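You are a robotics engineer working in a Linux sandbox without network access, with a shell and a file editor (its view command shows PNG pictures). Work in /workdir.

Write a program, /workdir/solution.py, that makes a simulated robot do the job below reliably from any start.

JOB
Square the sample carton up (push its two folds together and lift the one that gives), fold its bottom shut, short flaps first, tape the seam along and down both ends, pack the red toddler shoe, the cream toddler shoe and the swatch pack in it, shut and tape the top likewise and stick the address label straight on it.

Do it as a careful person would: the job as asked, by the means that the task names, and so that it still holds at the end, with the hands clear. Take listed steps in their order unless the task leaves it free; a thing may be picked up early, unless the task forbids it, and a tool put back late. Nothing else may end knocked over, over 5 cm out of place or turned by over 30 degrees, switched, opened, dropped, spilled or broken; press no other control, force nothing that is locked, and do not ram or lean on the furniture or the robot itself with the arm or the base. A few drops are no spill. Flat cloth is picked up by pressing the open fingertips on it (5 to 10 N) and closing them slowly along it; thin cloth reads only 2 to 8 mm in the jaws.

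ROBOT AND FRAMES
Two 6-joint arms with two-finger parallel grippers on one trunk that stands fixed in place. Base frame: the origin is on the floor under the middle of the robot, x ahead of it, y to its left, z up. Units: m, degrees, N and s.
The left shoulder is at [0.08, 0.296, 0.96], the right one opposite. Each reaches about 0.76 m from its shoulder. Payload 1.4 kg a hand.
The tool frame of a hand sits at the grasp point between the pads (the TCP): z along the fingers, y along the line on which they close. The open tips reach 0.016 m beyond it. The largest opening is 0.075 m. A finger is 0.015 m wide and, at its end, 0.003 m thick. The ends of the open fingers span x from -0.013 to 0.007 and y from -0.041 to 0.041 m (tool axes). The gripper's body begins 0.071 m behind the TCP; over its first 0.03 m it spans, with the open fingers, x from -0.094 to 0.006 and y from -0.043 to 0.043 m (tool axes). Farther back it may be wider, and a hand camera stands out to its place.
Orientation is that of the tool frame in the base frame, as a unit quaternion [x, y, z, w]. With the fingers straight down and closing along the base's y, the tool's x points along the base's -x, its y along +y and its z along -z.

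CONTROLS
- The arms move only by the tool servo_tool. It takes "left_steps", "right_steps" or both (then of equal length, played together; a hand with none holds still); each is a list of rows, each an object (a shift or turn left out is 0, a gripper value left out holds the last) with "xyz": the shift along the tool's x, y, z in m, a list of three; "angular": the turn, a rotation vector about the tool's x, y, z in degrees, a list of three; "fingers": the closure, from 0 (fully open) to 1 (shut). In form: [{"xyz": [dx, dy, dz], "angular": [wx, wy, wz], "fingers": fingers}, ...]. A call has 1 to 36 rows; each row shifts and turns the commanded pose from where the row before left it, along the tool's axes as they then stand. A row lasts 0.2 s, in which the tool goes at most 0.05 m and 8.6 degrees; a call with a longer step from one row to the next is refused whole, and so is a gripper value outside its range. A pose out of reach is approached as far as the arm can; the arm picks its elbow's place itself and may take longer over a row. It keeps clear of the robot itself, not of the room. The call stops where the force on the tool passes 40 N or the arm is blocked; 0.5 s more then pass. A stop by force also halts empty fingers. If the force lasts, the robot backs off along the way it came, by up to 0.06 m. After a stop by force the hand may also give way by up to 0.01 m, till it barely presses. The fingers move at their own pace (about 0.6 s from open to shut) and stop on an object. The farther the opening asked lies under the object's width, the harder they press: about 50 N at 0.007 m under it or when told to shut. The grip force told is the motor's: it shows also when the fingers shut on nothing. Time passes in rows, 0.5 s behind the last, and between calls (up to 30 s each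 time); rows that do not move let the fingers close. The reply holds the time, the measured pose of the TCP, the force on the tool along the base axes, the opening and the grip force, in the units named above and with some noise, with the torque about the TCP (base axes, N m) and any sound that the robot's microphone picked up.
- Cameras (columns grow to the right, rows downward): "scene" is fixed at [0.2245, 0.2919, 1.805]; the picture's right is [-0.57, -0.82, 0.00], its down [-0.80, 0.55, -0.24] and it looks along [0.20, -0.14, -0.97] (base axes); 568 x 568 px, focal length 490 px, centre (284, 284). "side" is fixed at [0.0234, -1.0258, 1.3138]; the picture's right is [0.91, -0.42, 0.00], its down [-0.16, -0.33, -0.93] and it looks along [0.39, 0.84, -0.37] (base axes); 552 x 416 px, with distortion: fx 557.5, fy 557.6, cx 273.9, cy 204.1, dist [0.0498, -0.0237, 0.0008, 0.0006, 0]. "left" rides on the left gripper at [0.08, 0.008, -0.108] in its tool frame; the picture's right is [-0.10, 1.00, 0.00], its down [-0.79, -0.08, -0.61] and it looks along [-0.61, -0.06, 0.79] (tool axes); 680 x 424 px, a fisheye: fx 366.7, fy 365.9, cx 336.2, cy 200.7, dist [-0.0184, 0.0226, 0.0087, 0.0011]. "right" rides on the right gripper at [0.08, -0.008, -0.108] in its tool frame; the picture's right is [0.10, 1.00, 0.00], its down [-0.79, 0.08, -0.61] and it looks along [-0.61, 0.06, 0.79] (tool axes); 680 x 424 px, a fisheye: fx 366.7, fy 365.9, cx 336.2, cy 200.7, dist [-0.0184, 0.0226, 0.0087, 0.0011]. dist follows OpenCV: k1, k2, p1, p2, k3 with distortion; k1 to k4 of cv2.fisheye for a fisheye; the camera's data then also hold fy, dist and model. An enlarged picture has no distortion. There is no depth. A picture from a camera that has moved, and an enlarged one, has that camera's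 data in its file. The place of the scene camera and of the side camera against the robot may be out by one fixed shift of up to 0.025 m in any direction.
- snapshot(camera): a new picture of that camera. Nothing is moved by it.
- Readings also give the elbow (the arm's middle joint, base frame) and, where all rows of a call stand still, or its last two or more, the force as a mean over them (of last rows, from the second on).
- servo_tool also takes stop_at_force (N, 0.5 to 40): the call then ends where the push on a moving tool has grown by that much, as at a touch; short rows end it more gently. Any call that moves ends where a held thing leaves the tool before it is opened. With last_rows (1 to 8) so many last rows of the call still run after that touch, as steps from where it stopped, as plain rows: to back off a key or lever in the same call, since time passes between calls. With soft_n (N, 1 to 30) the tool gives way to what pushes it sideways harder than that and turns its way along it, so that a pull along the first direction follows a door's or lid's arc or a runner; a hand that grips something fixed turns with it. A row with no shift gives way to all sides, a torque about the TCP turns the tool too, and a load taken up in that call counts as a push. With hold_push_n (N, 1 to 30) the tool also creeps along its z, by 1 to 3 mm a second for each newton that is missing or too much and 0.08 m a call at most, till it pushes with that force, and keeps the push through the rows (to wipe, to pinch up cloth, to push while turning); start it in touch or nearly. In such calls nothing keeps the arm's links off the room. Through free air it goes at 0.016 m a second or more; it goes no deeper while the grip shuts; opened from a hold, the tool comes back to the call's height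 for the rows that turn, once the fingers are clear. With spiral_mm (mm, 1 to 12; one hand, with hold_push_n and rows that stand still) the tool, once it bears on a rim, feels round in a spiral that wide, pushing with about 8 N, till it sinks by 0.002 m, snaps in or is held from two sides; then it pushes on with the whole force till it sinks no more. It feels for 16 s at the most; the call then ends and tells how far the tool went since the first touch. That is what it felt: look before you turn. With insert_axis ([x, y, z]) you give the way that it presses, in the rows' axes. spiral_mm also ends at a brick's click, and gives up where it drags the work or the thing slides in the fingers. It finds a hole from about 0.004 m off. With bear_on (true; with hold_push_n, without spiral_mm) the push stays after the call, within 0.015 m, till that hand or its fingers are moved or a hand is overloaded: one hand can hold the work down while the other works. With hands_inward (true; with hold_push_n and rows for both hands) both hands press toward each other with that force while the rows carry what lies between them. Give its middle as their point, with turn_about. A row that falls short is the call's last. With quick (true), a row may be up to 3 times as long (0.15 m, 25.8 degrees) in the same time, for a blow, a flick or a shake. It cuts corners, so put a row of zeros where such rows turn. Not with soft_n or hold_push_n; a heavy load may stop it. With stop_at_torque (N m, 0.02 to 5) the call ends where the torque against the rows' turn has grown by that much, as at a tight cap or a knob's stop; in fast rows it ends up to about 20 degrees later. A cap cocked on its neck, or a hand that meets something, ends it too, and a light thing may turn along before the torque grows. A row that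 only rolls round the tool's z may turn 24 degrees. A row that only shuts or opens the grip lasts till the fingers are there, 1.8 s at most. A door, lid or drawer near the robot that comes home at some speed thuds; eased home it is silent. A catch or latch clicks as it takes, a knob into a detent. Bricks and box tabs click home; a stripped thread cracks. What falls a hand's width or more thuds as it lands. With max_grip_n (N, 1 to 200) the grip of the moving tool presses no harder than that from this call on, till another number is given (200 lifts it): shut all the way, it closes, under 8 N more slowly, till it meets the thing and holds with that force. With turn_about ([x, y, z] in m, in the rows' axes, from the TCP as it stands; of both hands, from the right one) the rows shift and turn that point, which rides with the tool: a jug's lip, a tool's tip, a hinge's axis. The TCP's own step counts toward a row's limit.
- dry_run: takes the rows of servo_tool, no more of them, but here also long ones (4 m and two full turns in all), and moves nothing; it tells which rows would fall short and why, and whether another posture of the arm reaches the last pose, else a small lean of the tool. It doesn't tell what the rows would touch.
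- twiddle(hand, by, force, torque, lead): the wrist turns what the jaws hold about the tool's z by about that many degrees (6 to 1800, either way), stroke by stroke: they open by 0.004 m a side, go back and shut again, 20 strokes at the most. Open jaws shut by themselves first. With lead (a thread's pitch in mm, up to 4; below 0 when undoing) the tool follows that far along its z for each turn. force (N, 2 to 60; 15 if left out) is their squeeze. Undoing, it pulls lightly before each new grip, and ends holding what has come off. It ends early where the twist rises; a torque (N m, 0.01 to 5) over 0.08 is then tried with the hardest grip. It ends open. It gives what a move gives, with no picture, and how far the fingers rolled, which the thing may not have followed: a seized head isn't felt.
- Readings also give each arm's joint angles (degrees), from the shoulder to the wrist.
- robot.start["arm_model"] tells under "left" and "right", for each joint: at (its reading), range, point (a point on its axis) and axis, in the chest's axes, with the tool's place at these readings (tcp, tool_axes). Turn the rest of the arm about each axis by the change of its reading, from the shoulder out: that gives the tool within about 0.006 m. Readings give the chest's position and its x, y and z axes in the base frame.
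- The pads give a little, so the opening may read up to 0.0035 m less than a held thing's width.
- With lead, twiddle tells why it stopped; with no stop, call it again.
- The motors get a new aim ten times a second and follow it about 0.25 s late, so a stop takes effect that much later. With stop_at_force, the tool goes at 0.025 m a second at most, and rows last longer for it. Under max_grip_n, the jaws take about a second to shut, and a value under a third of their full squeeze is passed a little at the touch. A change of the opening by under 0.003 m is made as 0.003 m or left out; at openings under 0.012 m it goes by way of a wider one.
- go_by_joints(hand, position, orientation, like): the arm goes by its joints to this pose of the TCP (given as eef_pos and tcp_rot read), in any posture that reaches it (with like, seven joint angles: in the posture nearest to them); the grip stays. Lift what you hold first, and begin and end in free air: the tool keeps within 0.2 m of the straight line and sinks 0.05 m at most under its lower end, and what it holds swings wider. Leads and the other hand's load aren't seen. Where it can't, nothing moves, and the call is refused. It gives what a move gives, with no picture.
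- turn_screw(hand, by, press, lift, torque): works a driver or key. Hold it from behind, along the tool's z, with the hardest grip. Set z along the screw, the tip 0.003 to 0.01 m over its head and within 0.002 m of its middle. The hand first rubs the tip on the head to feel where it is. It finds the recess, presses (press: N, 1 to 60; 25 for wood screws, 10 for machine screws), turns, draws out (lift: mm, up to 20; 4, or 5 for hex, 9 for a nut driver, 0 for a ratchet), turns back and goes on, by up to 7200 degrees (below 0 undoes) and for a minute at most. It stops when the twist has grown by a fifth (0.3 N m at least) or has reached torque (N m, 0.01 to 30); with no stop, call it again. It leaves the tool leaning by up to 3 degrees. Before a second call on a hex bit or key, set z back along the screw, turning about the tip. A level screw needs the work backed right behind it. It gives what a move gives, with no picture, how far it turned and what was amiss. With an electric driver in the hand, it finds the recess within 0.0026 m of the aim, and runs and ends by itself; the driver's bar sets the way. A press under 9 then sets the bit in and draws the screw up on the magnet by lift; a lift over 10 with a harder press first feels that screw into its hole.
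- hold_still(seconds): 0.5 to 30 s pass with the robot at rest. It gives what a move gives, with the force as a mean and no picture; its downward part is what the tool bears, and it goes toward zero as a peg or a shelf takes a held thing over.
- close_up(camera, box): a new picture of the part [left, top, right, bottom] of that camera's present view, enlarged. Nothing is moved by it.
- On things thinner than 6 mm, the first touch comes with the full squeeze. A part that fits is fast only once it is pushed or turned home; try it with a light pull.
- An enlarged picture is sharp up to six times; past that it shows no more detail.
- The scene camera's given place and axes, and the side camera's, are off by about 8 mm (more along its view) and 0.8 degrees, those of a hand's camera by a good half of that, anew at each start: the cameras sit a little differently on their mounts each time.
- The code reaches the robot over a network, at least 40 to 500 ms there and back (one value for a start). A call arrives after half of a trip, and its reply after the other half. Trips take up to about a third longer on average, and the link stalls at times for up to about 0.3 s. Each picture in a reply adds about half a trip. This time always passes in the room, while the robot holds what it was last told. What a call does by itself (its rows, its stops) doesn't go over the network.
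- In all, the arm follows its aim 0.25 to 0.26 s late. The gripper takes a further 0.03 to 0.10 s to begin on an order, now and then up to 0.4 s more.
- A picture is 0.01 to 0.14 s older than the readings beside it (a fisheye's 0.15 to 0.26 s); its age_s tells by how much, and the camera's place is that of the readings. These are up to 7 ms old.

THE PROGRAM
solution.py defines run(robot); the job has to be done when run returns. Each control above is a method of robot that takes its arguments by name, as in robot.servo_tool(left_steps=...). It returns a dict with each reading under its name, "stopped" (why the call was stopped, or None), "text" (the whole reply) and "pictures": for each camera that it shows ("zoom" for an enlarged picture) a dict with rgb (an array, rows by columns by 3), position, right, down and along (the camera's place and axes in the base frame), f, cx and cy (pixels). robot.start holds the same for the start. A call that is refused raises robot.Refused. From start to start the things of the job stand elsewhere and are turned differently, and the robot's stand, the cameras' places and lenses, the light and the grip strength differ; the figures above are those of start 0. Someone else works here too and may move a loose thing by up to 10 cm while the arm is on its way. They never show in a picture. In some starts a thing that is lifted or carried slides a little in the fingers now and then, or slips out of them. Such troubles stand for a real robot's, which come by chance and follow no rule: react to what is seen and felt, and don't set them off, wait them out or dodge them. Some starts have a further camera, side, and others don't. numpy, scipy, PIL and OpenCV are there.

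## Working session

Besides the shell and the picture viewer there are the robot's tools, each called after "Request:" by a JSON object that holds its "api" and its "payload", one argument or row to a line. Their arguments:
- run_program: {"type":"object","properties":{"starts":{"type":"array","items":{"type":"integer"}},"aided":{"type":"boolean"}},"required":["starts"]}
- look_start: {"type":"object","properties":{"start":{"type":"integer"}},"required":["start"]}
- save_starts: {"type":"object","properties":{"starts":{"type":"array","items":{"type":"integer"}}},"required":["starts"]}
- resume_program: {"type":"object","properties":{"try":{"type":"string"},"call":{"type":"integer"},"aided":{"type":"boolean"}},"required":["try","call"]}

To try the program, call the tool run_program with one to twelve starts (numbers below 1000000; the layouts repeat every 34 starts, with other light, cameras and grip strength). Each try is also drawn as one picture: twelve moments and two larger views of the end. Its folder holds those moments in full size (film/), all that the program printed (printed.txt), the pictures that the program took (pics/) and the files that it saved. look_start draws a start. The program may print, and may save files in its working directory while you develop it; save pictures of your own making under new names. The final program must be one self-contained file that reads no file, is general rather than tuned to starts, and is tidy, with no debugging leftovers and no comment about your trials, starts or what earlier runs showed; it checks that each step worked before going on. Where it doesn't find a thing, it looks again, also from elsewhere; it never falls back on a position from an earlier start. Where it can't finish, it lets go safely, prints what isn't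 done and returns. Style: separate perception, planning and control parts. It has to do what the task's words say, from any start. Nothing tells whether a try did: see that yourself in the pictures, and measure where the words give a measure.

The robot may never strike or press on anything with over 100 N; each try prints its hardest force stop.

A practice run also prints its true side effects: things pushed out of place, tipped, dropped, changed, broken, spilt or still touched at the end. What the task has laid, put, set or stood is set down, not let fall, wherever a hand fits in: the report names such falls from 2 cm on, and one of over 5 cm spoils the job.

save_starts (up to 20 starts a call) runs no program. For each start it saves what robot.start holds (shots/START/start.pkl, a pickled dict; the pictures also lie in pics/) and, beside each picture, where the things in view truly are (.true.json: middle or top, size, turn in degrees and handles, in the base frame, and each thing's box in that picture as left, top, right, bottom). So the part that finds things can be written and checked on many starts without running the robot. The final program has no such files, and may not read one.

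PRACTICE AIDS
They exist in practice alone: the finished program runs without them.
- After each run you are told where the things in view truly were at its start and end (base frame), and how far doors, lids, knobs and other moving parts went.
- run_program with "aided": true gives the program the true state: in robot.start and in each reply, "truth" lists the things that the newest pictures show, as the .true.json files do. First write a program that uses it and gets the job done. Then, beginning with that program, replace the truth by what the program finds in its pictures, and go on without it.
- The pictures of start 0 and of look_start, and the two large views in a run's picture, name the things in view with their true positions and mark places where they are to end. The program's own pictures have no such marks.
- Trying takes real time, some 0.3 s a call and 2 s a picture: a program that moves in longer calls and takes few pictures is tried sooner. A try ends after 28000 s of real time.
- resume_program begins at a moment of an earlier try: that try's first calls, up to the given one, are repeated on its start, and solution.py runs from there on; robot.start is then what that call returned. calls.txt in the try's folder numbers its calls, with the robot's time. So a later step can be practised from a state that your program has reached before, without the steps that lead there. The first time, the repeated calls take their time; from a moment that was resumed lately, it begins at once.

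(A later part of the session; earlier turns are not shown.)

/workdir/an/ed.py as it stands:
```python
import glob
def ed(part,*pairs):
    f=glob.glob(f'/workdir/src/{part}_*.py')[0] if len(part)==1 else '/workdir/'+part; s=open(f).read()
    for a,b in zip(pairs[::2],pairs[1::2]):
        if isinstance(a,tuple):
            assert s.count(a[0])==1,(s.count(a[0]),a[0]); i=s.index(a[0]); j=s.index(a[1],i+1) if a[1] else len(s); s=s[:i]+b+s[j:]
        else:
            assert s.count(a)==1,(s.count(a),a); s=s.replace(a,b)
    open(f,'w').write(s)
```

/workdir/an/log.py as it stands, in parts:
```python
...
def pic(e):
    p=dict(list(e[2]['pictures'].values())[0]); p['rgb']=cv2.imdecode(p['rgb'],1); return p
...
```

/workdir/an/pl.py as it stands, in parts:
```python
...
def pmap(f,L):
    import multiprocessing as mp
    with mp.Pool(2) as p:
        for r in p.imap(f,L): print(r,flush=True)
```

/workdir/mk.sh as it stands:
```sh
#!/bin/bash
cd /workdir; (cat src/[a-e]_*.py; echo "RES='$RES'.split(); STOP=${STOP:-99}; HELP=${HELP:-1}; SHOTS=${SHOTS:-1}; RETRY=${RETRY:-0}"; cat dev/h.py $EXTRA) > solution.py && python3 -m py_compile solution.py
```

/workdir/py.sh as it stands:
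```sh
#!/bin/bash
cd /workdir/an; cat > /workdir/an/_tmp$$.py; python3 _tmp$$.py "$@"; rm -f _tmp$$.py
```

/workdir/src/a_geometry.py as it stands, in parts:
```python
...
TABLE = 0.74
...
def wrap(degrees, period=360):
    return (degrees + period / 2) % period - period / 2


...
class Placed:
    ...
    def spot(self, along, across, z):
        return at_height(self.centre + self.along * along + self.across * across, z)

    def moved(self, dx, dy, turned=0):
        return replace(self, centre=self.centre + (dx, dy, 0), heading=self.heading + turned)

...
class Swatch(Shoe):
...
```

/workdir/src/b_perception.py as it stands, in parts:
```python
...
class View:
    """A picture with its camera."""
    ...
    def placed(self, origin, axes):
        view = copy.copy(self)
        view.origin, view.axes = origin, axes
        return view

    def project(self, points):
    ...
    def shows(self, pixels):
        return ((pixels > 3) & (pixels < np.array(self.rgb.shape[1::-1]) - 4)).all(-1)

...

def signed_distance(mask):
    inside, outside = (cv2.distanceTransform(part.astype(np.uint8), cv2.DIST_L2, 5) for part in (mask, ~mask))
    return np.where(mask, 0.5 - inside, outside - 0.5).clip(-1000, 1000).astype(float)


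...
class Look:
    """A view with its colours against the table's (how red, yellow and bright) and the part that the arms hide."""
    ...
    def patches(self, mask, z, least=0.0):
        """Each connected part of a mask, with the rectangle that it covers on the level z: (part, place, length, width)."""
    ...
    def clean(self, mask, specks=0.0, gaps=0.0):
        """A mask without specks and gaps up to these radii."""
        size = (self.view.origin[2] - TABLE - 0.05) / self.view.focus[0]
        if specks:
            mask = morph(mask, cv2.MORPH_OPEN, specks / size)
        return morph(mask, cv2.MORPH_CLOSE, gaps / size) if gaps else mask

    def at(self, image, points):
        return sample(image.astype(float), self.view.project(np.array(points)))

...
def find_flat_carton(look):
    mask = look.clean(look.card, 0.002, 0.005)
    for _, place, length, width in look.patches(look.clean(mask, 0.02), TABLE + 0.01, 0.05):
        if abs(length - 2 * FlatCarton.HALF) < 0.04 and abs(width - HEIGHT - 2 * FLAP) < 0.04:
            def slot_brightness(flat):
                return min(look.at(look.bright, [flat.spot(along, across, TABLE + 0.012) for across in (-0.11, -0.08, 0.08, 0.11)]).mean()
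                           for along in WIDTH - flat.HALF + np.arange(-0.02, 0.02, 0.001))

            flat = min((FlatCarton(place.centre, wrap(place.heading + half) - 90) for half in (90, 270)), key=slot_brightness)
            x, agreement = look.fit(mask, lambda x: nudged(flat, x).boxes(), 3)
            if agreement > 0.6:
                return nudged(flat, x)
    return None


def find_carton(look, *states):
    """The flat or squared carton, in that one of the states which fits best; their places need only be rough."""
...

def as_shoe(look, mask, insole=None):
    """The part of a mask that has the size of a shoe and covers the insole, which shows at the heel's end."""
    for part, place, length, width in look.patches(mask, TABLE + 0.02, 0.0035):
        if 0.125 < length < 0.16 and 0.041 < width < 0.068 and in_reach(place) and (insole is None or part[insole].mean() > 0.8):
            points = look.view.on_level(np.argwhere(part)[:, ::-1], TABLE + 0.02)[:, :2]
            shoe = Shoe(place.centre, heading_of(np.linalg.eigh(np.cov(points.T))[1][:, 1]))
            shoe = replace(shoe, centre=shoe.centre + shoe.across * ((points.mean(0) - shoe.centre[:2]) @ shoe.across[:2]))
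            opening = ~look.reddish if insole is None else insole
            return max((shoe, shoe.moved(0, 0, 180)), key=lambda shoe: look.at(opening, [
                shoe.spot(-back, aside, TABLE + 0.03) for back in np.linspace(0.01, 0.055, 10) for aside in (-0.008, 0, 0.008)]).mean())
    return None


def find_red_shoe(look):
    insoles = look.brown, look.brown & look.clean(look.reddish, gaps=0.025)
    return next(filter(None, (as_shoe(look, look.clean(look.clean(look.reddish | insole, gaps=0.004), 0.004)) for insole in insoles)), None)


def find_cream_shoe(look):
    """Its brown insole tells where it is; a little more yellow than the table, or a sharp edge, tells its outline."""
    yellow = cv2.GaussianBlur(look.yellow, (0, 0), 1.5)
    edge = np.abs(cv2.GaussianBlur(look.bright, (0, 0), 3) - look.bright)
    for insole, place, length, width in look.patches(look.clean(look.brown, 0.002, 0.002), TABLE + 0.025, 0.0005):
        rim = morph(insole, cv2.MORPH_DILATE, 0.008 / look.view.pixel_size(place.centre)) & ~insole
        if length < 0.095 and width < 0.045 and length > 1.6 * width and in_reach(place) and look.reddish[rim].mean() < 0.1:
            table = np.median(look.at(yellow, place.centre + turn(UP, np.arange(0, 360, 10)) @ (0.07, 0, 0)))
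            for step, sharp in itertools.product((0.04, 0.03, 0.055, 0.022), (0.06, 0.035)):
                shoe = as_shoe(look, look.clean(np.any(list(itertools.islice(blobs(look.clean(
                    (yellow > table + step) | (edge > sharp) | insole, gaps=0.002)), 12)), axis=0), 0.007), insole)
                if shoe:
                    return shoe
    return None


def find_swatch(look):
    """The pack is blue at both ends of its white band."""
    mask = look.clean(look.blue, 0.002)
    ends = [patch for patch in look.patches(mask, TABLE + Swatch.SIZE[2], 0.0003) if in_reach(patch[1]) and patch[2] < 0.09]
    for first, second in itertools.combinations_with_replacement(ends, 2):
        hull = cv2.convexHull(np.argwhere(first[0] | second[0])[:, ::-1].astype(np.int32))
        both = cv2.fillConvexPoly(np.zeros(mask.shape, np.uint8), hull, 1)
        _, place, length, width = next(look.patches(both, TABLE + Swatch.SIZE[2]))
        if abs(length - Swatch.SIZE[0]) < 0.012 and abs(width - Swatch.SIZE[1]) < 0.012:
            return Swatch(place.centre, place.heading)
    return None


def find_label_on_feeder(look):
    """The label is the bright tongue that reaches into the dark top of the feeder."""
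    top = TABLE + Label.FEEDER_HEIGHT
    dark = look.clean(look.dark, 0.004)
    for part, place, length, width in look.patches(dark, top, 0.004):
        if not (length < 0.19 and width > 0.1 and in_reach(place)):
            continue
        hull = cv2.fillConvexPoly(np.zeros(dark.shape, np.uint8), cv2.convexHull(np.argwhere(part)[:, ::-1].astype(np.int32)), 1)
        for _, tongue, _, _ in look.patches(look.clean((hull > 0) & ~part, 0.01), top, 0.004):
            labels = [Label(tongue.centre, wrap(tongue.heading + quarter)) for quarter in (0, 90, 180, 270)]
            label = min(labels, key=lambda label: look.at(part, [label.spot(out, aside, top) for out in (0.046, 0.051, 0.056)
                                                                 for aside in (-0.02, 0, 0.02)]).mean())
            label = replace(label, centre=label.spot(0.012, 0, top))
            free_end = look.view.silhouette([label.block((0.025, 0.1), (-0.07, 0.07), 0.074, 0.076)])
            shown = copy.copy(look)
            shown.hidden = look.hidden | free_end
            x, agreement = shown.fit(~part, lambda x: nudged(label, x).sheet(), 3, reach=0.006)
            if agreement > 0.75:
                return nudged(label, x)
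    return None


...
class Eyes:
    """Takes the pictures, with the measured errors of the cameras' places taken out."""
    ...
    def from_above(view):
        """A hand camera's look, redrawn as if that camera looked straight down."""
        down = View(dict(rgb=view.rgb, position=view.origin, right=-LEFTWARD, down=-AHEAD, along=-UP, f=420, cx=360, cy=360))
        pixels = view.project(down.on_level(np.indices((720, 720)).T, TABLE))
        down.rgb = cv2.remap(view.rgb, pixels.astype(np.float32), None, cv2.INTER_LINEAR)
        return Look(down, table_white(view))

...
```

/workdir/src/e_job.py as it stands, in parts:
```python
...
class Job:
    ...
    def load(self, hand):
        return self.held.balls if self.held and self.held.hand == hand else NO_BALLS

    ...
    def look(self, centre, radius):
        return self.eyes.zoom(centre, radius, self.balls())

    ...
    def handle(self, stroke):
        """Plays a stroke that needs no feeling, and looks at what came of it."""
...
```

```bash
cd /workdir && cat > an/see.py <<'E'
"""replay recorded finder calls: see.py RUNGLOB name [-v]"""
from pl import *
import glob
F={'gun':find_gun,'label':find_label_on_feeder,'red shoe':find_red_shoe,'cream shoe':find_cream_shoe,'swatch pack':find_swatch,'carton':find_carton,'label over':find_label_over_carton}
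def mk(d): return d and getattr(M,d[0])(**d[1])
def looks(run):
    L=load(run); c0=L[0][1].get('call',0)
    with open(f'/workdir/runs/{run}/see.pkl','rb') as f:
        while True:
            try: name,o,ax,white,balls,call,args,fo,t=pickle.load(f)
            except Exception: return
            def get(o=o,ax=ax,white=white,balls=balls,call=call):
                v=View(pic(L[call-c0]))
                return Eyes.from_above(v) if v.fisheye is not None else Look(v.placed(o,ax),white,balls)
            yield name,call,get,args,mk(fo),mk(t)
def one(run):
    out=[]
    for name,call,get,args,fo,t in looks(run):
        if name!=sys.argv[2]: continue
        lk=get(); f=F[name](lk,*map(mk,args)); vis=t and lk.view.shows(lk.view.project(t.centre))
        e=f and t and (round(np.linalg.norm((f.centre-t.centre)[:2])*1000),round(wrap(f.heading-t.heading,180)))
        if f and (not t or e[0]>12 or abs(e[1])>7) or bool(f)!=bool(fo) or vis and not f: out.append('%d:%s(was %d)'%(call,e,bool(fo)))
        elif f: out.append('.')
    return run+' '+' '.join(out)
if __name__=='__main__': pmap(one,[d.split('/')[-2] for d in sorted(glob.glob(f'/workdir/runs/{sys.argv[1]}_start*/see.pkl'))])
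E
./py.sh <<'E'
from ed import ed
ed('b', ("def find_red_shoe", "def find_cream_shoe"), '''def hull(mask):
    corners = cv2.convexHull(np.argwhere(mask)[:, ::-1].astype(np.int32))
    return cv2.fillConvexPoly(np.zeros(mask.shape, np.uint8), corners, 1) > 0


def find_red_shoe(look):
    """Its brown insole tells it from the gun's handle."""
    uppers = [hull(part) for part, *_ in look.patches(look.clean(look.reddish, gaps=0.004), TABLE + 0.02, 0.0015)]
    for mask in [look.reddish | look.brown, look.reddish | look.brown & look.clean(look.reddish, gaps=0.025), *uppers]:
        shoe = as_shoe(look, look.clean(look.clean(mask, gaps=0.004), 0.004))
        if shoe and heel_share(look, shoe, ~look.reddish) > 0.3:
            return shoe
    return None


''',
 ('            opening = ~look.reddish if insole', '    return None\n\n\ndef hull'), '''            return max((shoe, shoe.moved(0, 0, 180)), key=lambda shoe: heel_share(look, shoe, ~look.reddish if insole is None else insole))
''',
 'def as_shoe(', '''def heel_share(look, shoe, mask):
    return look.at(mask, [shoe.spot(-back, aside, TABLE + 0.03) for back in np.linspace(0.01, 0.055, 10) for aside in (-0.008, 0, 0.008)]).mean()


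def as_shoe(''',
 ('        hull = cv2.convexHull(np.argwhere(first[0]', '        if abs(length - Swatch'), '''        _, place, length, width = next(look.patches(hull(first[0] | second[0]), TABLE + Swatch.SIZE[2]))
''',
 ('        hull = cv2.fillConvexPoly(np.zeros(dark.shape', '            labels = [Label'), '''        for _, tongue, _, _ in look.patches(look.clean(hull(part) & ~part, 0.01), top, 0.004):
''')
s=open('/workdir/src/b_perception.py').read()
i=s.index('def hull(');j=s.index('def find_red_shoe');h=s[i:j];s=s[:i]+s[j:];s=s.replace('def signed_distance(',h+'def signed_distance(');open('/workdir/src/b_perception.py','w').write(s)
E
cd an; python3 see.py 051 'red shoe'; cat /tmp/bash_jobs.1000/4bdc2fdf5a6f/stdout
```

```text
051_start68 31:(14, -2)(was 1) 331:(14, -3)(was 1)
051_start69 .
051_start70 .
051_start71 . . . 335:(7, 1)(was 0) 337:(7, 1)(was 0) 338:(7, 1)(was 0) 339:(6, 2)(was 0) 342:(7, 1)(was 0) 343:(6, 1)(was 0) 344:(6, 1)(was 0) 349:(14, -1)(was 1) .
051_start72 . .
051_start73 . .
051_start74 
051_start76 
051_start83 . . . . .
051_start93 .
```

```bash
cat /tmp/bash_jobs.1000/4bdc2fdf5a6f/stdout | sed -E 's/ calls [0-9]+ t [0-9]+//'
```

```text
0 cpu 39 5: [room -30 14] [room -30 20] [room -20 13] 9: [room -33 61] [room -33 66] [room -27 61]
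1 cpu 42 9: [room -43 6] [room -43 8] [room -31 6] 15: [high lab 1.06]
2 cpu 47 8: [strain 1.1] 9: [room -46 -9] [room -46 -8] [room -31 -9]
3 cpu 41 9: [room -21 3] [room -21 5]
4 cpu 45 5: [room -41 76] [room -41 76] 8: [strain 1.4] 9: [room -58 -14] [room -58 -14] [room -36 -7]
5 cpu 44 5: [room -20 68] [room -20 70] 8: [strain 1.1] 9: [room -48 -6] [room -48 -5] [room -33 -6]
6 cpu 43 8: [strain 1.0]
7 cpu 59 5: [room -32 116] [room -32 117] [room -22 115] 8: [strain 1.1] 9: [room -30 22] [room -30 24]
8 cpu 62 8: [strain 1.1] 15: [strain 1.3] [high lab 1.06]
9 cpu 57 9: [room -32 -8] [room -32 -7] [room -16 -8]
10 cpu 51 1: [strain 1.3] 8: [strain 1.0] 15: [high lab 1.10]
11 cpu 45 9: [room -44 -1] [room -43 2] [room -29 -1]
12 cpu 43 8: [strain 1.2] 9: [room -30 37] [room -30 41] [room -22 37]
13 cpu 42 9: [room -24 69] [room -24 71]
14 cpu 42 9: [room -26 0] [room -26 0]
15 cpu 59 8: [strain 1.1] 15: [strain 1.0]
16 cpu 40 9: [room -29 15] [room -30 18] [room -20 14]
17 cpu 43 
18 cpu 41 5: [room -35 68] [room -35 71] [room -25 68] 9: [room -28 -7] [room -27 -7] [room -11 -7]
19 cpu 41 8: [high swa 1.06] 9: [room -30 79] [room -30 79]
20 cpu 62 8: [strain 1.1] 9: [room -66 -14] [room -65 -14] [room -47 -10] 10: [strain 1.1] 15: [high lab 1.02]
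21 cpu 33 8: [strain 1.1] 9: [room -28 80] [room -28 84] [room -20 80]
22 cpu 44 
23 cpu 42 5: [room -22 78] [room -22 80] 9: [room -37 -5] [room -37 -4] [room -24 -5]
24 cpu 48 5: [room -27 33] [room -28 39] 8: [strain 1.0] 9: [room -32 55] [room -32 55] [room -22 55]
25 cpu 43 9: [room -27 5] [room -27 5]
26 cpu 40 8: [strain 1.0]
27 cpu 43 
28 cpu 74 5: [room 31 -3] [room 31 -8] 8: [strain 1.0] 9: [room -20 50] [room -20 54] 14: [room 149 -8] [room 143 -15] [room 140 -19] [room 141 -17] 15: [strain 1.2] [high lab 1.06]
29 cpu 46 
30 cpu 70 9: [room -24 37] [room -24 37] 15: [high lab 1.06]
31 cpu 41 9: [room -25 -8] [room -24 -7] [room -10 -8]
32 cpu 39 9: [room -39 22] [room -39 29] [room -35 22]
33 cpu 44 8: [strain 1.1] 9: [room -37 28] [room -36 28] [room -21 28]
```

```bash
cd /workdir && HELP=0 SHOTS=0 RETRY=1 ./mk.sh && rm -rf bak/src_c10a && cp -r src bak/src_c10a
```

```text
(no output)
```

Request:
{"api": "run_program", "payload": {
  "starts": [68,69,70,74,76,83,93,75],
  "aided": true
}}

```text
start 68: the program ran to its end; ended at 188 s after 72 calls; force stops 0; side effects: none; picture: runs/055_start68/film.png
truly, at the start (base frame, m): toddler shoe middle [0.398, 0.37, 0.762], turned 8.0 degrees; sample carton inside top [0.455, 0.069, 0.828], turned -84.0 degrees; toddler shoe middle [0.404, 0.509, 0.763], turned 98.0 degrees; swatch pack middle [0.49, 0.474, 0.752], turned -108.0 degrees; address label middle [0.504, -0.318, 0.815], turned -84.0 degrees; sample carton front bottom flap middle [0.406, 0.064, 0.742], turned to 0.0 degrees (shut 90.0, open 0.0); sample carton back bottom flap middle [0.423, -0.105, 0.752], turned to 0.0 degrees (shut 90.0, open 0.0); sample carton left bottom flap middle [0.406, 0.099,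 0.749], turned to 0.0 degrees (shut 90.0, open 0.0); sample carton right bottom flap middle [0.43, -0.14, 0.745], turned to -0.0 degrees (shut 90.0, open 0.0); sample carton back wall middle [0.516, -0.096, 0.752], turned to 178.0 degrees (shut 90.0, open 0.0); sample carton left wall middle [0.495, 0.108, 0.749], turned to 2.0 degrees (shut 90.0, open 0.0); sample carton front top flap middle [0.592, 0.083, 0.742], turned to 0.0 degrees (shut 90.0, open 0.0); sample carton back top flap middle [0.61, -0.086, 0.752], turned to 0.0 degrees (shut 90.0, open 0.0); sample carton left top flap middle [0.585, 0.117, 0.749], turned to 0.0 degrees (shut 90.0, open 0.0); sample carton right top flap middle [0.609, -0.122, 0.745], turned to -0.0 degrees (shut 90.0, open 0.0); red tape gun middle [0.494, 0.263, 0.769], turned 16.0 degrees
truly, at the end (base frame, m): sample carton middle [0.324, -0.066, 0.876], turned -101.0 degrees; toddler shoe middle [0.398, 0.37, 0.762], turned 8.0 degrees; sample carton inside top [0.41, -0.082, 0.921], turned -101.0 degrees; toddler shoe middle [0.404, 0.509, 0.763], turned 98.0 degrees; swatch pack middle [0.49, 0.474, 0.752], turned -108.0 degrees; address label middle [0.504, -0.318, 0.815], turned -84.0 degrees
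truly, parts that move: sample carton front bottom flap turns from 90 (shut) to 0 (open) degrees: 0 at the start, 0 to 0.1 on the way, 0.1 at the end; sample carton back bottom flap turns from 90 (shut) to 0 (open) degrees: 0 at the start, -6.9 to 0 on the way, -0.5 at the end; sample carton left bottom flap turns from 90 (shut) to 0 (open) degrees: 0 at the start, 0 to 0 on the way, -0 at the end; sample carton right bottom flap turns from 90 (shut) to 0 (open) degrees: -0 at the start, -0 to -0 on the way, -0 at the end; sample carton back wall turns from 90 (shut) to 0 (open) degrees: 178 at the start, 45 to 178 on the way, 90.5 at the end; sample carton left wall turns from 90 (shut) to 0 (open) degrees: 2 at the start, 2 to 135 on the way, 89.5 at the end; sample carton front top flap turns from 90 (shut) to 0 (open) degrees: 0 at the start, 0 to 0.1 on the way, 0.1 at the end; sample carton back top flap turns from 90 (shut) to 0 (open) degrees: 0 at the start, 0 to 0 on the way, 0 at the end
Trying again: the carton did not stand up.
FAILED 2 stand it bottom up Trouble('the carton is not as it should be')

start 69: the program ran to its end; ended at 1355 s after 455 calls; force stops 2, the hardest at 44 N; side effects: none; picture: runs/055_start69/film.png
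truly, at the start (base frame, m): toddler shoe middle [0.366, 0.262, 0.762], turned -2.0 degrees; sample carton inside top [0.425, -0.1, 0.828], turned -112.0 degrees; toddler shoe middle [0.345, 0.365, 0.763], turned 159.0 degrees; swatch pack middle [0.546, 0.306, 0.752], turned -155.0 degrees; address label middle [0.267, -0.503, 0.815], turned -83.0 degrees; label feeder middle [0.293, -0.5, 0.777], turned -83.0 degrees; sample carton right wall middle [0.39, -0.307, 0.745], turned to 2.0 degrees (shut 90.0, open 0.0); red tape gun middle [0.432, 0.11, 0.769], turned 4.0 degrees; sample carton right top flap middle [0.473, -0.34, 0.745], turned to -0.0 degrees (shut 90.0, open 0.0); sample carton left bottom flap middle [0.396, -0.05, 0.749], turned to 0.0 degrees (shut 90.0, open 0.0); sample carton right bottom flap middle [0.306, -0.273, 0.745], turned to -0.0 degrees (shut 90.0, open 0.0); sample carton front bottom flap middle [0.379, -0.082, 0.742], turned to 0.0 degrees (shut 90.0, open 0.0); sample carton back wall middle [0.403, -0.274, 0.752], turned to 178.0 degrees (shut 90.0, open 0.0); sample carton back top flap middle [0.49, -0.309, 0.752], turned to 0.0 degrees (shut 90.0, open 0.0); sample carton back bottom flap middle [0.316, -0.239, 0.752], turned to 0.0 degrees (shut 90.0, open 0.0); sample carton left wall middle [0.479, -0.084, 0.749], turned to 2.0 degrees (shut 90.0, open 0.0)
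truly, at the end (base frame, m): sample carton middle [0.105, -0.737, 0.793], turned 147.0 degrees; toddler shoe middle [0.146, -0.619, 0.768], turned 112.0 degrees; sample carton inside top [0.152, -0.664, 0.748], turned 147.0 degrees; toddler shoe middle [0.227, -0.637, 0.769], turned -39.0 degrees; swatch pack middle [0.227, -0.696, 0.76], turned 152.0 degrees; address label middle [0.268, -0.503, 0.815], turned -83.0 degrees; sample carton left top flap middle [0.246, -0.724, 0.881], turned to 14.4 degrees (shut 90.0, open 0.0); sample carton left wall middle [0.255, -0.73, 0.793], turned to 90.3 degrees (shut 90.0, open 0.0); sample carton left bottom flap middle [0.219, -0.707, 0.746], turned to 89.7 degrees (shut 90.0, open 0.0); buffing brush middle [0.264, -0.888, 0.761], turned -92.0 degrees; cream jar middle [0.191, -0.845, 0.763], turned -96.0 degrees; sample carton back top flap middle [0.2, -0.592, 0.886], turned to 1.0 degrees (shut 90.0, open 0.0); sample carton front top flap middle [0.105, -0.737, 0.886], turned to 0.5 degrees (shut 90.0, open 0.0); sample carton back wall middle [0.2, -0.592, 0.792], turned to 89.7 degrees (shut 90.0, open 0.0); sample carton back bottom flap middle [0.177, -0.628, 0.742], turned to 89.9 degrees (shut 90.0, open 0.0); sample carton front bottom flap middle [0.129, -0.701, 0.742], turned to 89.9 degrees (shut 90.0, open 0.0)
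truly, parts that move: sample carton right wall turns from 90 (shut) to 0 (open) degrees: 2 at the start, 2 to 135 on the way, 90.3 at the end; sample carton right top flap turns from 90 (shut) to 0 (open) degrees: -0 at the start, -4.6 to 106.2 on the way, 62.8 at the end; sample carton left bottom flap turns from 90 (shut) to 0 (open) degrees: 0 at the start, 0 to 151 on the way, 89.7 at the end; sample carton right bottom flap turns from 90 (shut) to 0 (open) degrees: -0 at the start, -0 to 158.5 on the way, 89.7 at the end; sample carton front bottom flap turns from 90 (shut) to 0 (open) degrees: 0 at the start, 0 to 90.6 on the way, 89.9 at the end; sample carton back wall turns from 90 (shut) to 0 (open) degrees: 178 at the start, 45 to 178 on the way, 89.7 at the end; sample carton back top flap turns from 90 (shut) to 0 (open) degrees: 0 at the start, -0.8 to 1 on the way, 1 at the end; sample carton back bottom flap turns from 90 (shut) to 0 (open) degrees: 0 at the start, -5.7 to 90.5 on the way, 89.9 at the end
Trying again: the fingers missed the red shoe.
Trying again: what the fingers held has left them.
Trying again: stopped in row 11 (right hand): the force on the tool passed its limit at 44 N (the readings are from after the stop); the commanded pose is now the measured one.
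Trying again: stopped in row 11 (right hand): the force on the tool passed its limit at 43 N (the readings are from after the stop); the commanded pose is now the measured one.
Trying again: the aim is out of reach.
Trying again: the carton is not as it should be.
Trying again: what the fingers held has left them.
Trying again: the aim is out of reach.
Trying again: the aim is out of reach.
Trying again: the aim is out of reach.
Trying again: the aim is out of reach.
FAILED 14 tape the top Blocked('the aim is out of reach')

start 70: the program ran to its end; ended at 1433 s after 620 calls; force stops 0; side effects: none; picture: runs/055_start70/film.png
truly, at the start (base frame, m): sample carton middle [0.451, -0.072, 0.742], turned -89.0 degrees; toddler shoe middle [0.448, 0.265, 0.762], turned -1.0 degrees; sample carton inside top [0.406, -0.073, 0.828], turned -89.0 degrees; toddler shoe middle [0.413, 0.405, 0.763], turned 123.0 degrees; swatch pack middle [0.65, 0.284, 0.752], turned -148.0 degrees; address label middle [0.405, -0.438, 0.815], turned -103.0 degrees; sample carton front bottom flap middle [0.357, -0.073, 0.742], turned to 0.0 degrees (shut 90.0, open 0.0); sample carton left bottom flap middle [0.361, -0.038, 0.749], turned to 0.0 degrees (shut 90.0, open 0.0); red tape gun middle [0.511, 0.14, 0.769], turned 8.0 degrees; sample carton back bottom flap middle [0.359, -0.243, 0.752], turned to 0.0 degrees (shut 90.0, open 0.0); sample carton left wall middle [0.451, -0.037, 0.749], turned to 2.0 degrees (shut 90.0, open 0.0); sample carton right bottom flap middle [0.363, -0.278, 0.745], turned to -0.0 degrees (shut 90.0, open 0.0); sample carton back wall middle [0.452, -0.242, 0.752], turned to 178.0 degrees (shut 90.0, open 0.0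); sample carton left top flap middle [0.54, -0.037, 0.749], turned to 0.0 degrees (shut 90.0, open 0.0); sample carton front top flap middle [0.545, -0.072, 0.742], turned to 0.0 degrees (shut 90.0, open 0.0); sample carton back top flap middle [0.546, -0.242, 0.752], turned to 0.0 degrees (shut 90.0, open 0.0)
truly, at the end (base frame, m): sample carton middle [0.529, -0.155, 0.792], turned -112.0 degrees; toddler shoe middle [0.468, -0.168, 0.768], turned -115.0 degrees; sample carton inside top [0.449, -0.122, 0.748], turned -112.0 degrees; toddler shoe middle [0.405, -0.154, 0.78], turned 64.0 degrees; swatch pack middle [0.463, -0.072, 0.759], turned -116.0 degrees; address label middle [0.405, -0.438, 0.815], turned -103.0 degrees; label feeder middle [0.43, -0.444, 0.777], turned -103.0 degrees; sample carton right top flap middle [0.42, -0.194, 0.839], turned to 90.0 degrees (shut 90.0, open 0.0); sample carton right wall middle [0.403, -0.233, 0.792], turned to 90.9 degrees (shut 90.0, open 0.0); sample carton left top flap middle [0.478, -0.048, 0.839], turned to 90.0 degrees (shut 90.0, open 0.0); sample carton left wall middle [0.495, -0.008, 0.792], turned to 90.9 degrees (shut 90.0, open 0.0); sample carton front top flap middle [0.489, -0.139, 0.843], turned to 90.2 degrees (shut 90.0, open 0.0); sample carton right bottom flap middle [0.42, -0.194, 0.745], turned to 89.7 degrees (shut 90.0, open 0.0); sample carton back top flap middle [0.409, -0.103, 0.843], turned to 90.3 degrees (shut 90.0, open 0.0); sample carton left bottom flap middle [0.478, -0.048, 0.745], turned to 89.7 degrees (shut 90.0, open 0.0); sample carton front bottom flap middle [0.489, -0.139, 0.742], turned to 90.0 degrees (shut 90.0, open 0.0)
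truly, parts that move: sample carton front bottom flap turns from 90 (shut) to 0 (open) degrees: 0 at the start, 0 to 90.6 on the way, 90 at the end; sample carton left bottom flap turns from 90 (shut) to 0 (open) degrees: 0 at the start, 0 to 150.5 on the way, 89.7 at the end; sample carton back bottom flap turns from 90 (shut) to 0 (open) degrees: 0 at the start, -5.4 to 90.5 on the way, 90 at the end; sample carton left wall turns from 90 (shut) to 0 (open) degrees: 2 at the start, 2 to 135 on the way, 90.9 at the end; sample carton right bottom flap turns from 90 (shut) to 0 (open) degrees: -0 at the start, -0 to 160.6 on the way, 89.7 at the end; sample carton back wall turns from 90 (shut) to 0 (open) degrees: 178 at the start, 45 to 178 on the way, 89.1 at the end; sample carton left top flap turns from 90 (shut) to 0 (open) degrees: 0 at the start, -2.1 to 108.5 on the way, 90 at the end; sample carton front top flap turns from 90 (shut) to 0 (open) degrees: 0 at the start, -2.4 to 90.3 on the way, 90.2 at the end
Trying again: the tape does not cover the seam.
Trying again: what the fingers held has left them.
Trying again: the gun is nowhere to be seen.
Trying again: the gun is nowhere to be seen.
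FAILED 14 tape the top Trouble('the gun is nowhere to be seen')

start 74: the program ran to its end; ended at 1422 s after 519 calls; force stops 0; side effects: parcel right top is still touched; parcel gun is still touched; parcel back top is still touched; picture: runs/055_start74/film.png
truly, at the start (base frame, m): toddler shoe middle [0.427, 0.28, 0.762], turned -4.0 degrees; sample carton inside top [0.286, -0.027, 0.828], turned -90.0 degrees; toddler shoe middle [0.474, 0.439, 0.763], turned 127.0 degrees; swatch pack middle [0.309, 0.474, 0.752], turned -150.0 degrees; address label middle [0.423, -0.44, 0.815], turned -57.0 degrees; sample carton front bottom flap middle [0.237, -0.027, 0.742], turned to 0.0 degrees (shut 90.0, open 0.0); sample carton left bottom flap middle [0.241, 0.008, 0.749], turned to 0.0 degrees (shut 90.0, open 0.0); red tape gun middle [0.409, 0.151, 0.769], turned 9.0 degrees; sample carton left wall middle [0.331, 0.009, 0.749], turned to 2.0 degrees (shut 90.0, open 0.0); sample carton back bottom flap middle [0.237, -0.197, 0.752], turned to 0.0 degrees (shut 90.0, open 0.0); sample carton back wall middle [0.331, -0.196, 0.752], turned to 178.0 degrees (shut 90.0, open 0.0); sample carton right bottom flap middle [0.241, -0.232, 0.745], turned to -0.0 degrees (shut 90.0, open 0.0); sample carton left top flap middle [0.42, 0.009, 0.749], turned to 0.0 degrees (shut 90.0, open 0.0); sample carton front top flap middle [0.424, -0.026, 0.742], turned to 0.0 degrees (shut 90.0, open 0.0); sample carton right wall middle [0.331, -0.232, 0.745], turned to 2.0 degrees (shut 90.0, open 0.0); sample carton back top flap middle [0.425, -0.196, 0.752], turned to 0.0 degrees (shut 90.0, open 0.0)
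truly, at the end (base frame, m): sample carton middle [0.388, -0.272, 0.792], turned -129.0 degrees; toddler shoe middle [0.311, -0.28, 0.779], turned -121.0 degrees; sample carton inside top [0.32, -0.218, 0.748], turned -129.0 degrees; toddler shoe middle [0.245, -0.204, 0.763], turned 71.0 degrees; swatch pack middle [0.338, -0.192, 0.759], turned -127.0 degrees; address label middle [0.423, -0.44, 0.815], turned -57.0 degrees; sample carton right top flap middle [0.268, -0.283, 0.819], turned to 118.5 degrees (shut 90.0, open 0.0); sample carton right wall middle [0.244, -0.313, 0.792], turned to 90.3 degrees (shut 90.0, open 0.0); red tape gun middle [0.379, -0.133, 0.995], turned -126.0 degrees; sample carton right bottom flap middle [0.271, -0.279, 0.745], turned to 89.7 degrees (shut 90.0, open 0.0); sample carton back top flap middle [0.256, -0.166, 0.886], turned to 5.0 degrees (shut 90.0, open 0.0); sample carton back wall middle [0.253, -0.163, 0.792], turned to 89.7 degrees (shut 90.0, open 0.0); sample carton back bottom flap middle [0.286, -0.19, 0.742], turned to 90.0 degrees (shut 90.0, open 0.0); sample carton front top flap middle [0.373, -0.261, 0.882], turned to 25.2 degrees (shut 90.0, open 0.0); sample carton front bottom flap middle [0.354, -0.245, 0.742], turned to 90.0 degrees (shut 90.0, open 0.0); sample carton left top flap middle [0.369, -0.156, 0.844], turned to 83.5 degrees (shut 90.0, open 0.0)
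truly, parts that move: sample carton front bottom flap turns from 90 (shut) to 0 (open) degrees: 0 at the start, 0 to 90.6 on the way, 90 at the end; sample carton left bottom flap turns from 90 (shut) to 0 (open) degrees: 0 at the start, 0 to 150.6 on the way, 89.7 at the end; sample carton left wall turns from 90 (shut) to 0 (open) degrees: 2 at the start, 2 to 135 on the way, 90.2 at the end; sample carton back bottom flap turns from 90 (shut) to 0 (open) degrees: 0 at the start, -4.7 to 90.5 on the way, 90 at the end; sample carton back wall turns from 90 (shut) to 0 (open) degrees: 178 at the start, 45 to 178 on the way, 89.7 at the end; sample carton right bottom flap turns from 90 (shut) to 0 (open) degrees: -0 at the start, -0 to 159.1 on the way, 89.7 at the end; sample carton left top flap turns from 90 (shut) to 0 (open) degrees: 0 at the start, -2.9 to 119 on the way, 83.5 at the end; sample carton front top flap turns from 90 (shut) to 0 (open) degrees: 0 at the start, 0 to 58.9 on the way, 25.2 at the end
Trying again: the swatch pack does not go in.
Trying again: the red shoe is held too near its end.
Trying again: the roller has left the carton.
Trying again: the roller has left the carton.
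Trying again: the roller has left the carton.
FAILED 14 tape the top Trouble('the roller has left the carton')

start 76: the program ran to its end; ended at 2488 s after 1023 calls; force stops 0; side effects: none; picture: runs/055_start76/film.png
truly, at the start (base frame, m): toddler shoe middle [0.318, 0.349, 0.762], turned 1.0 degrees; sample carton inside top [0.34, 0.043, 0.828], turned -91.0 degrees; toddler shoe middle [0.535, 0.468, 0.763], turned -95.0 degrees; swatch pack middle [0.447, 0.458, 0.752], turned -164.0 degrees; address label middle [0.345, -0.347, 0.815], turned -91.0 degrees; label feeder middle [0.371, -0.347, 0.777], turned -91.0 degrees; sample carton right bottom flap middle [0.292, -0.161, 0.745], turned to -0.0 degrees (shut 90.0, open 0.0); sample carton right wall middle [0.382, -0.162, 0.745], turned to 2.0 degrees (shut 90.0, open 0.0); sample carton back bottom flap middle [0.289, -0.126, 0.752], turned to 0.0 degrees (shut 90.0, open 0.0); sample carton back wall middle [0.383, -0.127, 0.752], turned to 178.0 degrees (shut 90.0, open 0.0); sample carton right top flap middle [0.472, -0.163, 0.745], turned to -0.0 degrees (shut 90.0, open 0.0); sample carton back top flap middle [0.476, -0.128, 0.752], turned to 0.0 degrees (shut 90.0, open 0.0); cream jar middle [0.244, -0.741, 0.763], turned -91.0 degrees; buffing brush middle [0.321, -0.777, 0.761], turned -87.0 degrees
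truly, at the end (base frame, m): sample carton middle [0.366, -0.101, 0.792], turned 70.0 degrees; toddler shoe middle [0.437, -0.069, 0.778], turned 72.0 degrees; sample carton inside top [0.447, -0.131, 0.748], turned 70.0 degrees; toddler shoe middle [0.498, -0.098, 0.768], turned -106.0 degrees; swatch pack middle [0.431, -0.167, 0.76], turned 71.0 degrees; address label middle [0.345, -0.347, 0.815], turned -91.0 degrees; sample carton left top flap middle [0.42, -0.203, 0.839], turned to 90.0 degrees (shut 90.0, open 0.0); sample carton left wall middle [0.406, -0.244, 0.792], turned to 88.7 degrees (shut 90.0, open 0.0); sample carton front top flap middle [0.407, -0.116, 0.843], turned to 89.6 degrees (shut 90.0, open 0.0); sample carton back top flap middle [0.49, -0.143, 0.843], turned to 90.3 degrees (shut 90.0, open 0.0); red tape gun middle [0.403, 0.23, 0.769], turned 12.0 degrees; sample carton left bottom flap middle [0.42, -0.203, 0.745], turned to 89.7 degrees (shut 90.0, open 0.0); sample carton back wall middle [0.53, -0.158, 0.792], turned to 91.3 degrees (shut 90.0, open 0.0); label feeder middle [0.371, -0.347, 0.777], turned -91.0 degrees; sample carton right top flap middle [0.476, -0.056, 0.839], turned to 90.0 degrees (shut 90.0, open 0.0); sample carton front bottom flap middle [0.407, -0.116, 0.742], turned to 90.0 degrees (shut 90.0, open 0.0)
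truly, parts that move: sample carton right bottom flap turns from 90 (shut) to 0 (open) degrees: -0 at the start, -0 to 169.3 on the way, 89.7 at the end; sample carton right wall turns from 90 (shut) to 0 (open) degrees: 2 at the start, 2 to 135 on the way, 88.9 at the end; sample carton back bottom flap turns from 90 (shut) to 0 (open) degrees: 0 at the start, -4.2 to 90.7 on the way, 90 at the end; sample carton back wall turns from 90 (shut) to 0 (open) degrees: 178 at the start, 45 to 178 on the way, 91.3 at the end; sample carton right top flap turns from 90 (shut) to 0 (open) degrees: -0 at the start, -1.5 to 114.5 on the way, 90 at the end; sample carton back top flap turns from 90 (shut) to 0 (open) degrees: 0 at the start, -4.2 to 90.3 on the way, 90.3 at the end; sample carton left bottom flap turns from 90 (shut) to 0 (open) degrees: 0 at the start, 0 to 142.4 on the way, 89.7 at the end; sample carton front bottom flap turns from 90 (shut) to 0 (open) degrees: 0 at the start, 0 to 90.7 on the way, 90 at the end
Trying again: the tape does not run down the end.
Trying again: the tape does not cover the seam.
Trying again: the tape does not cover the seam.
Trying again: the red shoe is held too near its end.
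Trying again: the fingers missed the red shoe.
Trying again: the tape does not run down the end.
Trying again: the tape does not run down the end.
Trying again: the tape does not run down the end.
Trying again: the tape does not run down the end.
Trying again: the tape does not run down the end.
Trying again: the tape does not run down the end.
FAILED 14 tape the top Trouble('the tape does not run down the end')

start 83: the program ran to its end; ended at 234 s after 92 calls; force stops 0; side effects: none; picture: runs/055_start83/film.png
truly, at the start (base frame, m): sample carton middle [0.367, -0.029, 0.742], turned -79.0 degrees; toddler shoe middle [0.651, 0.368, 0.762], turned 7.0 degrees; sample carton inside top [0.323, -0.037, 0.828], turned -79.0 degrees; toddler shoe middle [0.297, 0.407, 0.763], turned 74.0 degrees; swatch pack middle [0.397, 0.338, 0.752], turned 37.0 degrees; address label middle [0.434, -0.396, 0.815], turned -118.0 degrees; sample carton left bottom flap middle [0.272, -0.011, 0.749], turned to 0.0 degrees (shut 90.0, open 0.0); sample carton front bottom flap middle [0.275, -0.046, 0.742], turned to 0.0 degrees (shut 90.0, open 0.0); sample carton left wall middle [0.36, 0.005, 0.749], turned to 2.0 degrees (shut 90.0, open 0.0); red tape gun middle [0.445, 0.153, 0.769], turned 7.0 degrees; sample carton back bottom flap middle [0.306, -0.213, 0.752], turned to 0.0 degrees (shut 90.0, open 0.0); sample carton back wall middle [0.399, -0.196, 0.752], turned to 178.0 degrees (shut 90.0, open 0.0); sample carton left top flap middle [0.449, 0.022, 0.749], turned to 0.0 degrees (shut 90.0, open 0.0); sample carton right bottom flap middle [0.317, -0.247, 0.745], turned to -0.0 degrees (shut 90.0, open 0.0); sample carton front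 top flap middle [0.459, -0.012, 0.742], turned to 0.0 degrees (shut 90.0, open 0.0); sample carton back top flap middle [0.491, -0.179, 0.752], turned to 0.0 degrees (shut 90.0, open 0.0)
truly, at the end (base frame, m): sample carton middle [0.4, -0.128, 0.742], turned -70.0 degrees; toddler shoe middle [0.651, 0.368, 0.762], turned 7.0 degrees; sample carton inside top [0.358, -0.142, 0.828], turned -70.0 degrees; toddler shoe middle [0.297, 0.407, 0.763], turned 74.0 degrees; swatch pack middle [0.397, 0.338, 0.752], turned 37.0 degrees; address label middle [0.434, -0.396, 0.815], turned -118.0 degrees; sample carton left bottom flap middle [0.273, -0.038, 0.828], turned to -0.0 degrees (shut 90.0, open 0.0); sample carton back bottom flap middle [0.308, -0.149, 0.915], turned to 0.1 degrees (shut 90.0, open 0.0); sample carton left wall middle [0.358, -0.008, 0.828], turned to 93.6 degrees (shut 90.0, open 0.0); sample carton back wall middle [0.397, -0.117, 0.915], turned to 86.4 degrees (shut 90.0, open 0.0); sample carton left top flap middle [0.443, 0.022, 0.828], turned to -0.0 degrees (shut 90.0, open 0.0); sample carton back top flap middle [0.485, -0.086, 0.915], turned to 0.1 degrees (shut 90.0, open 0.0); sample carton right bottom flap middle [0.355, -0.267, 0.828], turned to -0.0 degrees (shut 90.0, open 0.0); cream jar middle [0.241, -0.803, 0.763], turned -93.0 degrees; label feeder middle [0.457, -0.408, 0.777], turned -118.0 degrees; sample carton front bottom flap middle [0.312, -0.159, 0.742], turned to 0.0 degrees (shut 90.0, open 0.0)
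truly, parts that move: sample carton left bottom flap turns from 90 (shut) to 0 (open) degrees: 0 at the start, 0 to 0 on the way, -0 at the end; sample carton front bottom flap turns from 90 (shut) to 0 (open) degrees: 0 at the start, 0 to 0 on the way, 0 at the end; sample carton left wall turns from 90 (shut) to 0 (open) degrees: 2 at the start, 2 to 135 on the way, 93.6 at the end; sample carton back bottom flap turns from 90 (shut) to 0 (open) degrees: 0 at the start, 0 to 0.1 on the way, 0.1 at the end; sample carton back wall turns from 90 (shut) to 0 (open) degrees: 178 at the start, 45 to 178 on the way, 86.4 at the end; sample carton left top flap turns from 90 (shut) to 0 (open) degrees: 0 at the start, 0 to 0 on the way, -0 at the end; sample carton right bottom flap turns from 90 (shut) to 0 (open) degrees: -0 at the start, -0 to -0 on the way, -0 at the end; sample carton front top flap turns from 90 (shut) to 0 (open) degrees: 0 at the start, 0 to 0.5 on the way, 0.4 at the end
Trying again: the aim is out of reach.
Trying again: the aim is out of reach.
Trying again: the aim is out of reach.
FAILED 2 stand it bottom up Blocked('the aim is out of reach')

start 93: the program ran to its end; ended at 1518 s after 586 calls; force stops 0; side effects: none; picture: runs/055_start93/film.png
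truly, at the start (base frame, m): sample carton middle [0.463, -0.128, 0.742], turned -79.0 degrees; toddler shoe middle [0.397, 0.223, 0.762], turned 5.0 degrees; sample carton inside top [0.419, -0.136, 0.828], turned -79.0 degrees; toddler shoe middle [0.372, 0.372, 0.763], turned 76.0 degrees; swatch pack middle [0.566, 0.239, 0.752], turned -36.0 degrees; address label middle [0.495, -0.483, 0.815], turned -76.0 degrees; sample carton left bottom flap middle [0.368, -0.111, 0.749], turned to 0.0 degrees (shut 90.0, open 0.0); sample carton front bottom flap middle [0.371, -0.146, 0.742], turned to 0.0 degrees (shut 90.0, open 0.0); sample carton back bottom flap middle [0.403, -0.313, 0.752], turned to 0.0 degrees (shut 90.0, open 0.0); sample carton left wall middle [0.457, -0.094, 0.749], turned to 2.0 degrees (shut 90.0, open 0.0); sample carton right bottom flap middle [0.414, -0.346, 0.745], turned to -0.0 degrees (shut 90.0, open 0.0); sample carton back wall middle [0.495, -0.295, 0.752], turned to 178.0 degrees (shut 90.0, open 0.0); sample carton left top flap middle [0.545, -0.077, 0.749], turned to 0.0 degrees (shut 90.0, open 0.0); sample carton front top flap middle [0.555, -0.11, 0.742], turned to 0.0 degrees (shut 90.0, open 0.0); sample carton back top flap middle [0.587, -0.277, 0.752], turned to 0.0 degrees (shut 90.0, open 0.0); red tape gun middle [0.504, 0.09, 0.769], turned -7.0 degrees
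truly, at the end (base frame, m): sample carton middle [0.485, -0.215, 0.792], turned -108.0 degrees; toddler shoe middle [0.425, -0.233, 0.768], turned -115.0 degrees; sample carton inside top [0.402, -0.188, 0.748], turned -108.0 degrees; toddler shoe middle [0.324, -0.204, 0.765], turned 85.0 degrees; swatch pack middle [0.411, -0.154, 0.759], turned 71.0 degrees; address label middle [0.495, -0.483, 0.815], turned -76.0 degrees; sample carton right top flap middle [0.38, -0.262, 0.842], turned to 86.7 degrees (shut 90.0, open 0.0); sample carton back top flap middle [0.353, -0.17, 0.869], turned to 52.4 degrees (shut 90.0, open 0.0); sample carton right wall middle [0.366, -0.303, 0.792], turned to 90.9 degrees (shut 90.0, open 0.0); red tape gun middle [0.5, 0.052, 0.769], turned -15.0 degrees; sample carton front top flap middle [0.465, -0.208, 0.881], turned to 29.4 degrees (shut 90.0, open 0.0); sample carton left wall middle [0.44, -0.071, 0.792], turned to 90.9 degrees (shut 90.0, open 0.0); sample carton right bottom flap middle [0.38, -0.262, 0.745], turned to 89.7 degrees (shut 90.0, open 0.0); sample carton back wall middle [0.321, -0.159, 0.792], turned to 89.1 degrees (shut 90.0, open 0.0); sample carton left top flap middle [0.426, -0.112, 0.84], turned to 88.2 degrees (shut 90.0, open 0.0); sample carton back bottom flap middle [0.362, -0.172, 0.742], turned to 90.0 degrees (shut 90.0, open 0.0)
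truly, parts that move: sample carton left bottom flap turns from 90 (shut) to 0 (open) degrees: 0 at the start, 0 to 153.3 on the way, 89.7 at the end; sample carton front bottom flap turns from 90 (shut) to 0 (open) degrees: 0 at the start, 0 to 90.6 on the way, 90 at the end; sample carton back bottom flap turns from 90 (shut) to 0 (open) degrees: 0 at the start, -6 to 90.5 on the way, 90 at the end; sample carton left wall turns from 90 (shut) to 0 (open) degrees: 2 at the start, 2 to 135 on the way, 90.9 at the end; sample carton right bottom flap turns from 90 (shut) to 0 (open) degrees: -0 at the start, -0 to 160.7 on the way, 89.7 at the end; sample carton back wall turns from 90 (shut) to 0 (open) degrees: 178 at the start, 45 to 178 on the way, 89.1 at the end; sample carton left top flap turns from 90 (shut) to 0 (open) degrees: 0 at the start, -2.2 to 117.5 on the way, 88.2 at the end; sample carton front top flap turns from 90 (shut) to 0 (open) degrees: 0 at the start, 0 to 57.2 on the way, 29.4 at the end
Trying again: the tape does not cover the seam.
Trying again: the tape does not cover the seam.
Trying again: the tape does not cover the seam.
FAILED 14 tape the top Trouble('the tape does not cover the seam')

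start 75: the program ran to its end; ended at 303 s after 128 calls; force stops 0; side effects: none; picture: runs/055_start75/film.png
truly, at the start (base frame, m): toddler shoe middle [0.395, 0.512, 0.762], turned -162.0 degrees; sample carton inside top [0.405, 0.054, 0.828], turned -84.0 degrees; toddler shoe middle [0.423, 0.388, 0.763], turned -142.0 degrees; swatch pack middle [0.622, 0.432, 0.752], turned -39.0 degrees; address label middle [0.586, -0.396, 0.815], turned -77.0 degrees; sample carton front bottom flap middle [0.356, 0.049, 0.742], turned to 0.0 degrees (shut 90.0, open 0.0); sample carton left bottom flap middle [0.356, 0.084, 0.749], turned to 0.0 degrees (shut 90.0, open 0.0); sample carton back bottom flap middle [0.373, -0.12, 0.752], turned to 0.0 degrees (shut 90.0, open 0.0); sample carton right bottom flap middle [0.38, -0.155, 0.745], turned to -0.0 degrees (shut 90.0, open 0.0); sample carton left wall middle [0.446, 0.093, 0.749], turned to 2.0 degrees (shut 90.0, open 0.0); sample carton back wall middle [0.466, -0.111, 0.752], turned to 178.0 degrees (shut 90.0, open 0.0); sample carton right wall middle [0.47, -0.146, 0.745], turned to 2.0 degrees (shut 90.0, open 0.0); sample carton left top flap middle [0.535, 0.102, 0.749], turned to 0.0 degrees (shut 90.0, open 0.0); sample carton front top flap middle [0.543, 0.068, 0.742], turned to 0.0 degrees (shut 90.0, open 0.0); sample carton back top flap middle [0.559, -0.101, 0.752], turned to 0.0 degrees (shut 90.0, open 0.0); sample carton right top flap middle [0.559, -0.137, 0.745], turned to -0.0 degrees (shut 90.0, open 0.0)
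truly, at the end (base frame, m): sample carton middle [0.479, -0.016, 0.742], turned -76.0 degrees; toddler shoe middle [0.395, 0.512, 0.762], turned -162.0 degrees; sample carton inside top [0.436, -0.027, 0.828], turned -76.0 degrees; toddler shoe middle [0.423, 0.388, 0.763], turned -142.0 degrees; swatch pack middle [0.622, 0.432, 0.752], turned -39.0 degrees; address label middle [0.586, -0.396, 0.815], turned -77.0 degrees; cream jar middle [0.427, -0.767, 0.763], turned -85.0 degrees
truly, parts that move: sample carton front bottom flap turns from 90 (shut) to 0 (open) degrees: 0 at the start, 0 to 0.1 on the way, 0.1 at the end; sample carton left bottom flap turns from 90 (shut) to 0 (open) degrees: 0 at the start, 0 to 0 on the way, -0 at the end; sample carton back bottom flap turns from 90 (shut) to 0 (open) degrees: 0 at the start, 0 to 0.1 on the way, 0.1 at the end; sample carton right bottom flap turns from 90 (shut) to 0 (open) degrees: -0 at the start, -0 to -0 on the way, -0 at the end; sample carton left wall turns from 90 (shut) to 0 (open) degrees: 2 at the start, 2 to 135 on the way, 73.7 at the end; sample carton back wall turns from 90 (shut) to 0 (open) degrees: 178 at the start, 45 to 178 on the way, 106.3 at the end; sample carton right wall turns from 90 (shut) to 0 (open) degrees: 2 at the start, 2 to 135 on the way, 73.7 at the end; sample carton left top flap turns from 90 (shut) to 0 (open) degrees: 0 at the start, 0 to 0 on the way, -0 at the end
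Trying again: the carton is not square.
Trying again: the fingers missed the flap.
Trying again: the fingers missed the flap.
Trying again: the arms have no room for it.
Trying again: the arms have no room for it.
Trying again: the arms have no room for it.
Trying again: the arms have no room for it.
Trying again: the arms have no room for it.
Trying again: the arms have no room for it.
Trying again: the arms have no room for it.
FAILED 2 stand it bottom up Trouble('the arms have no room for it')
```

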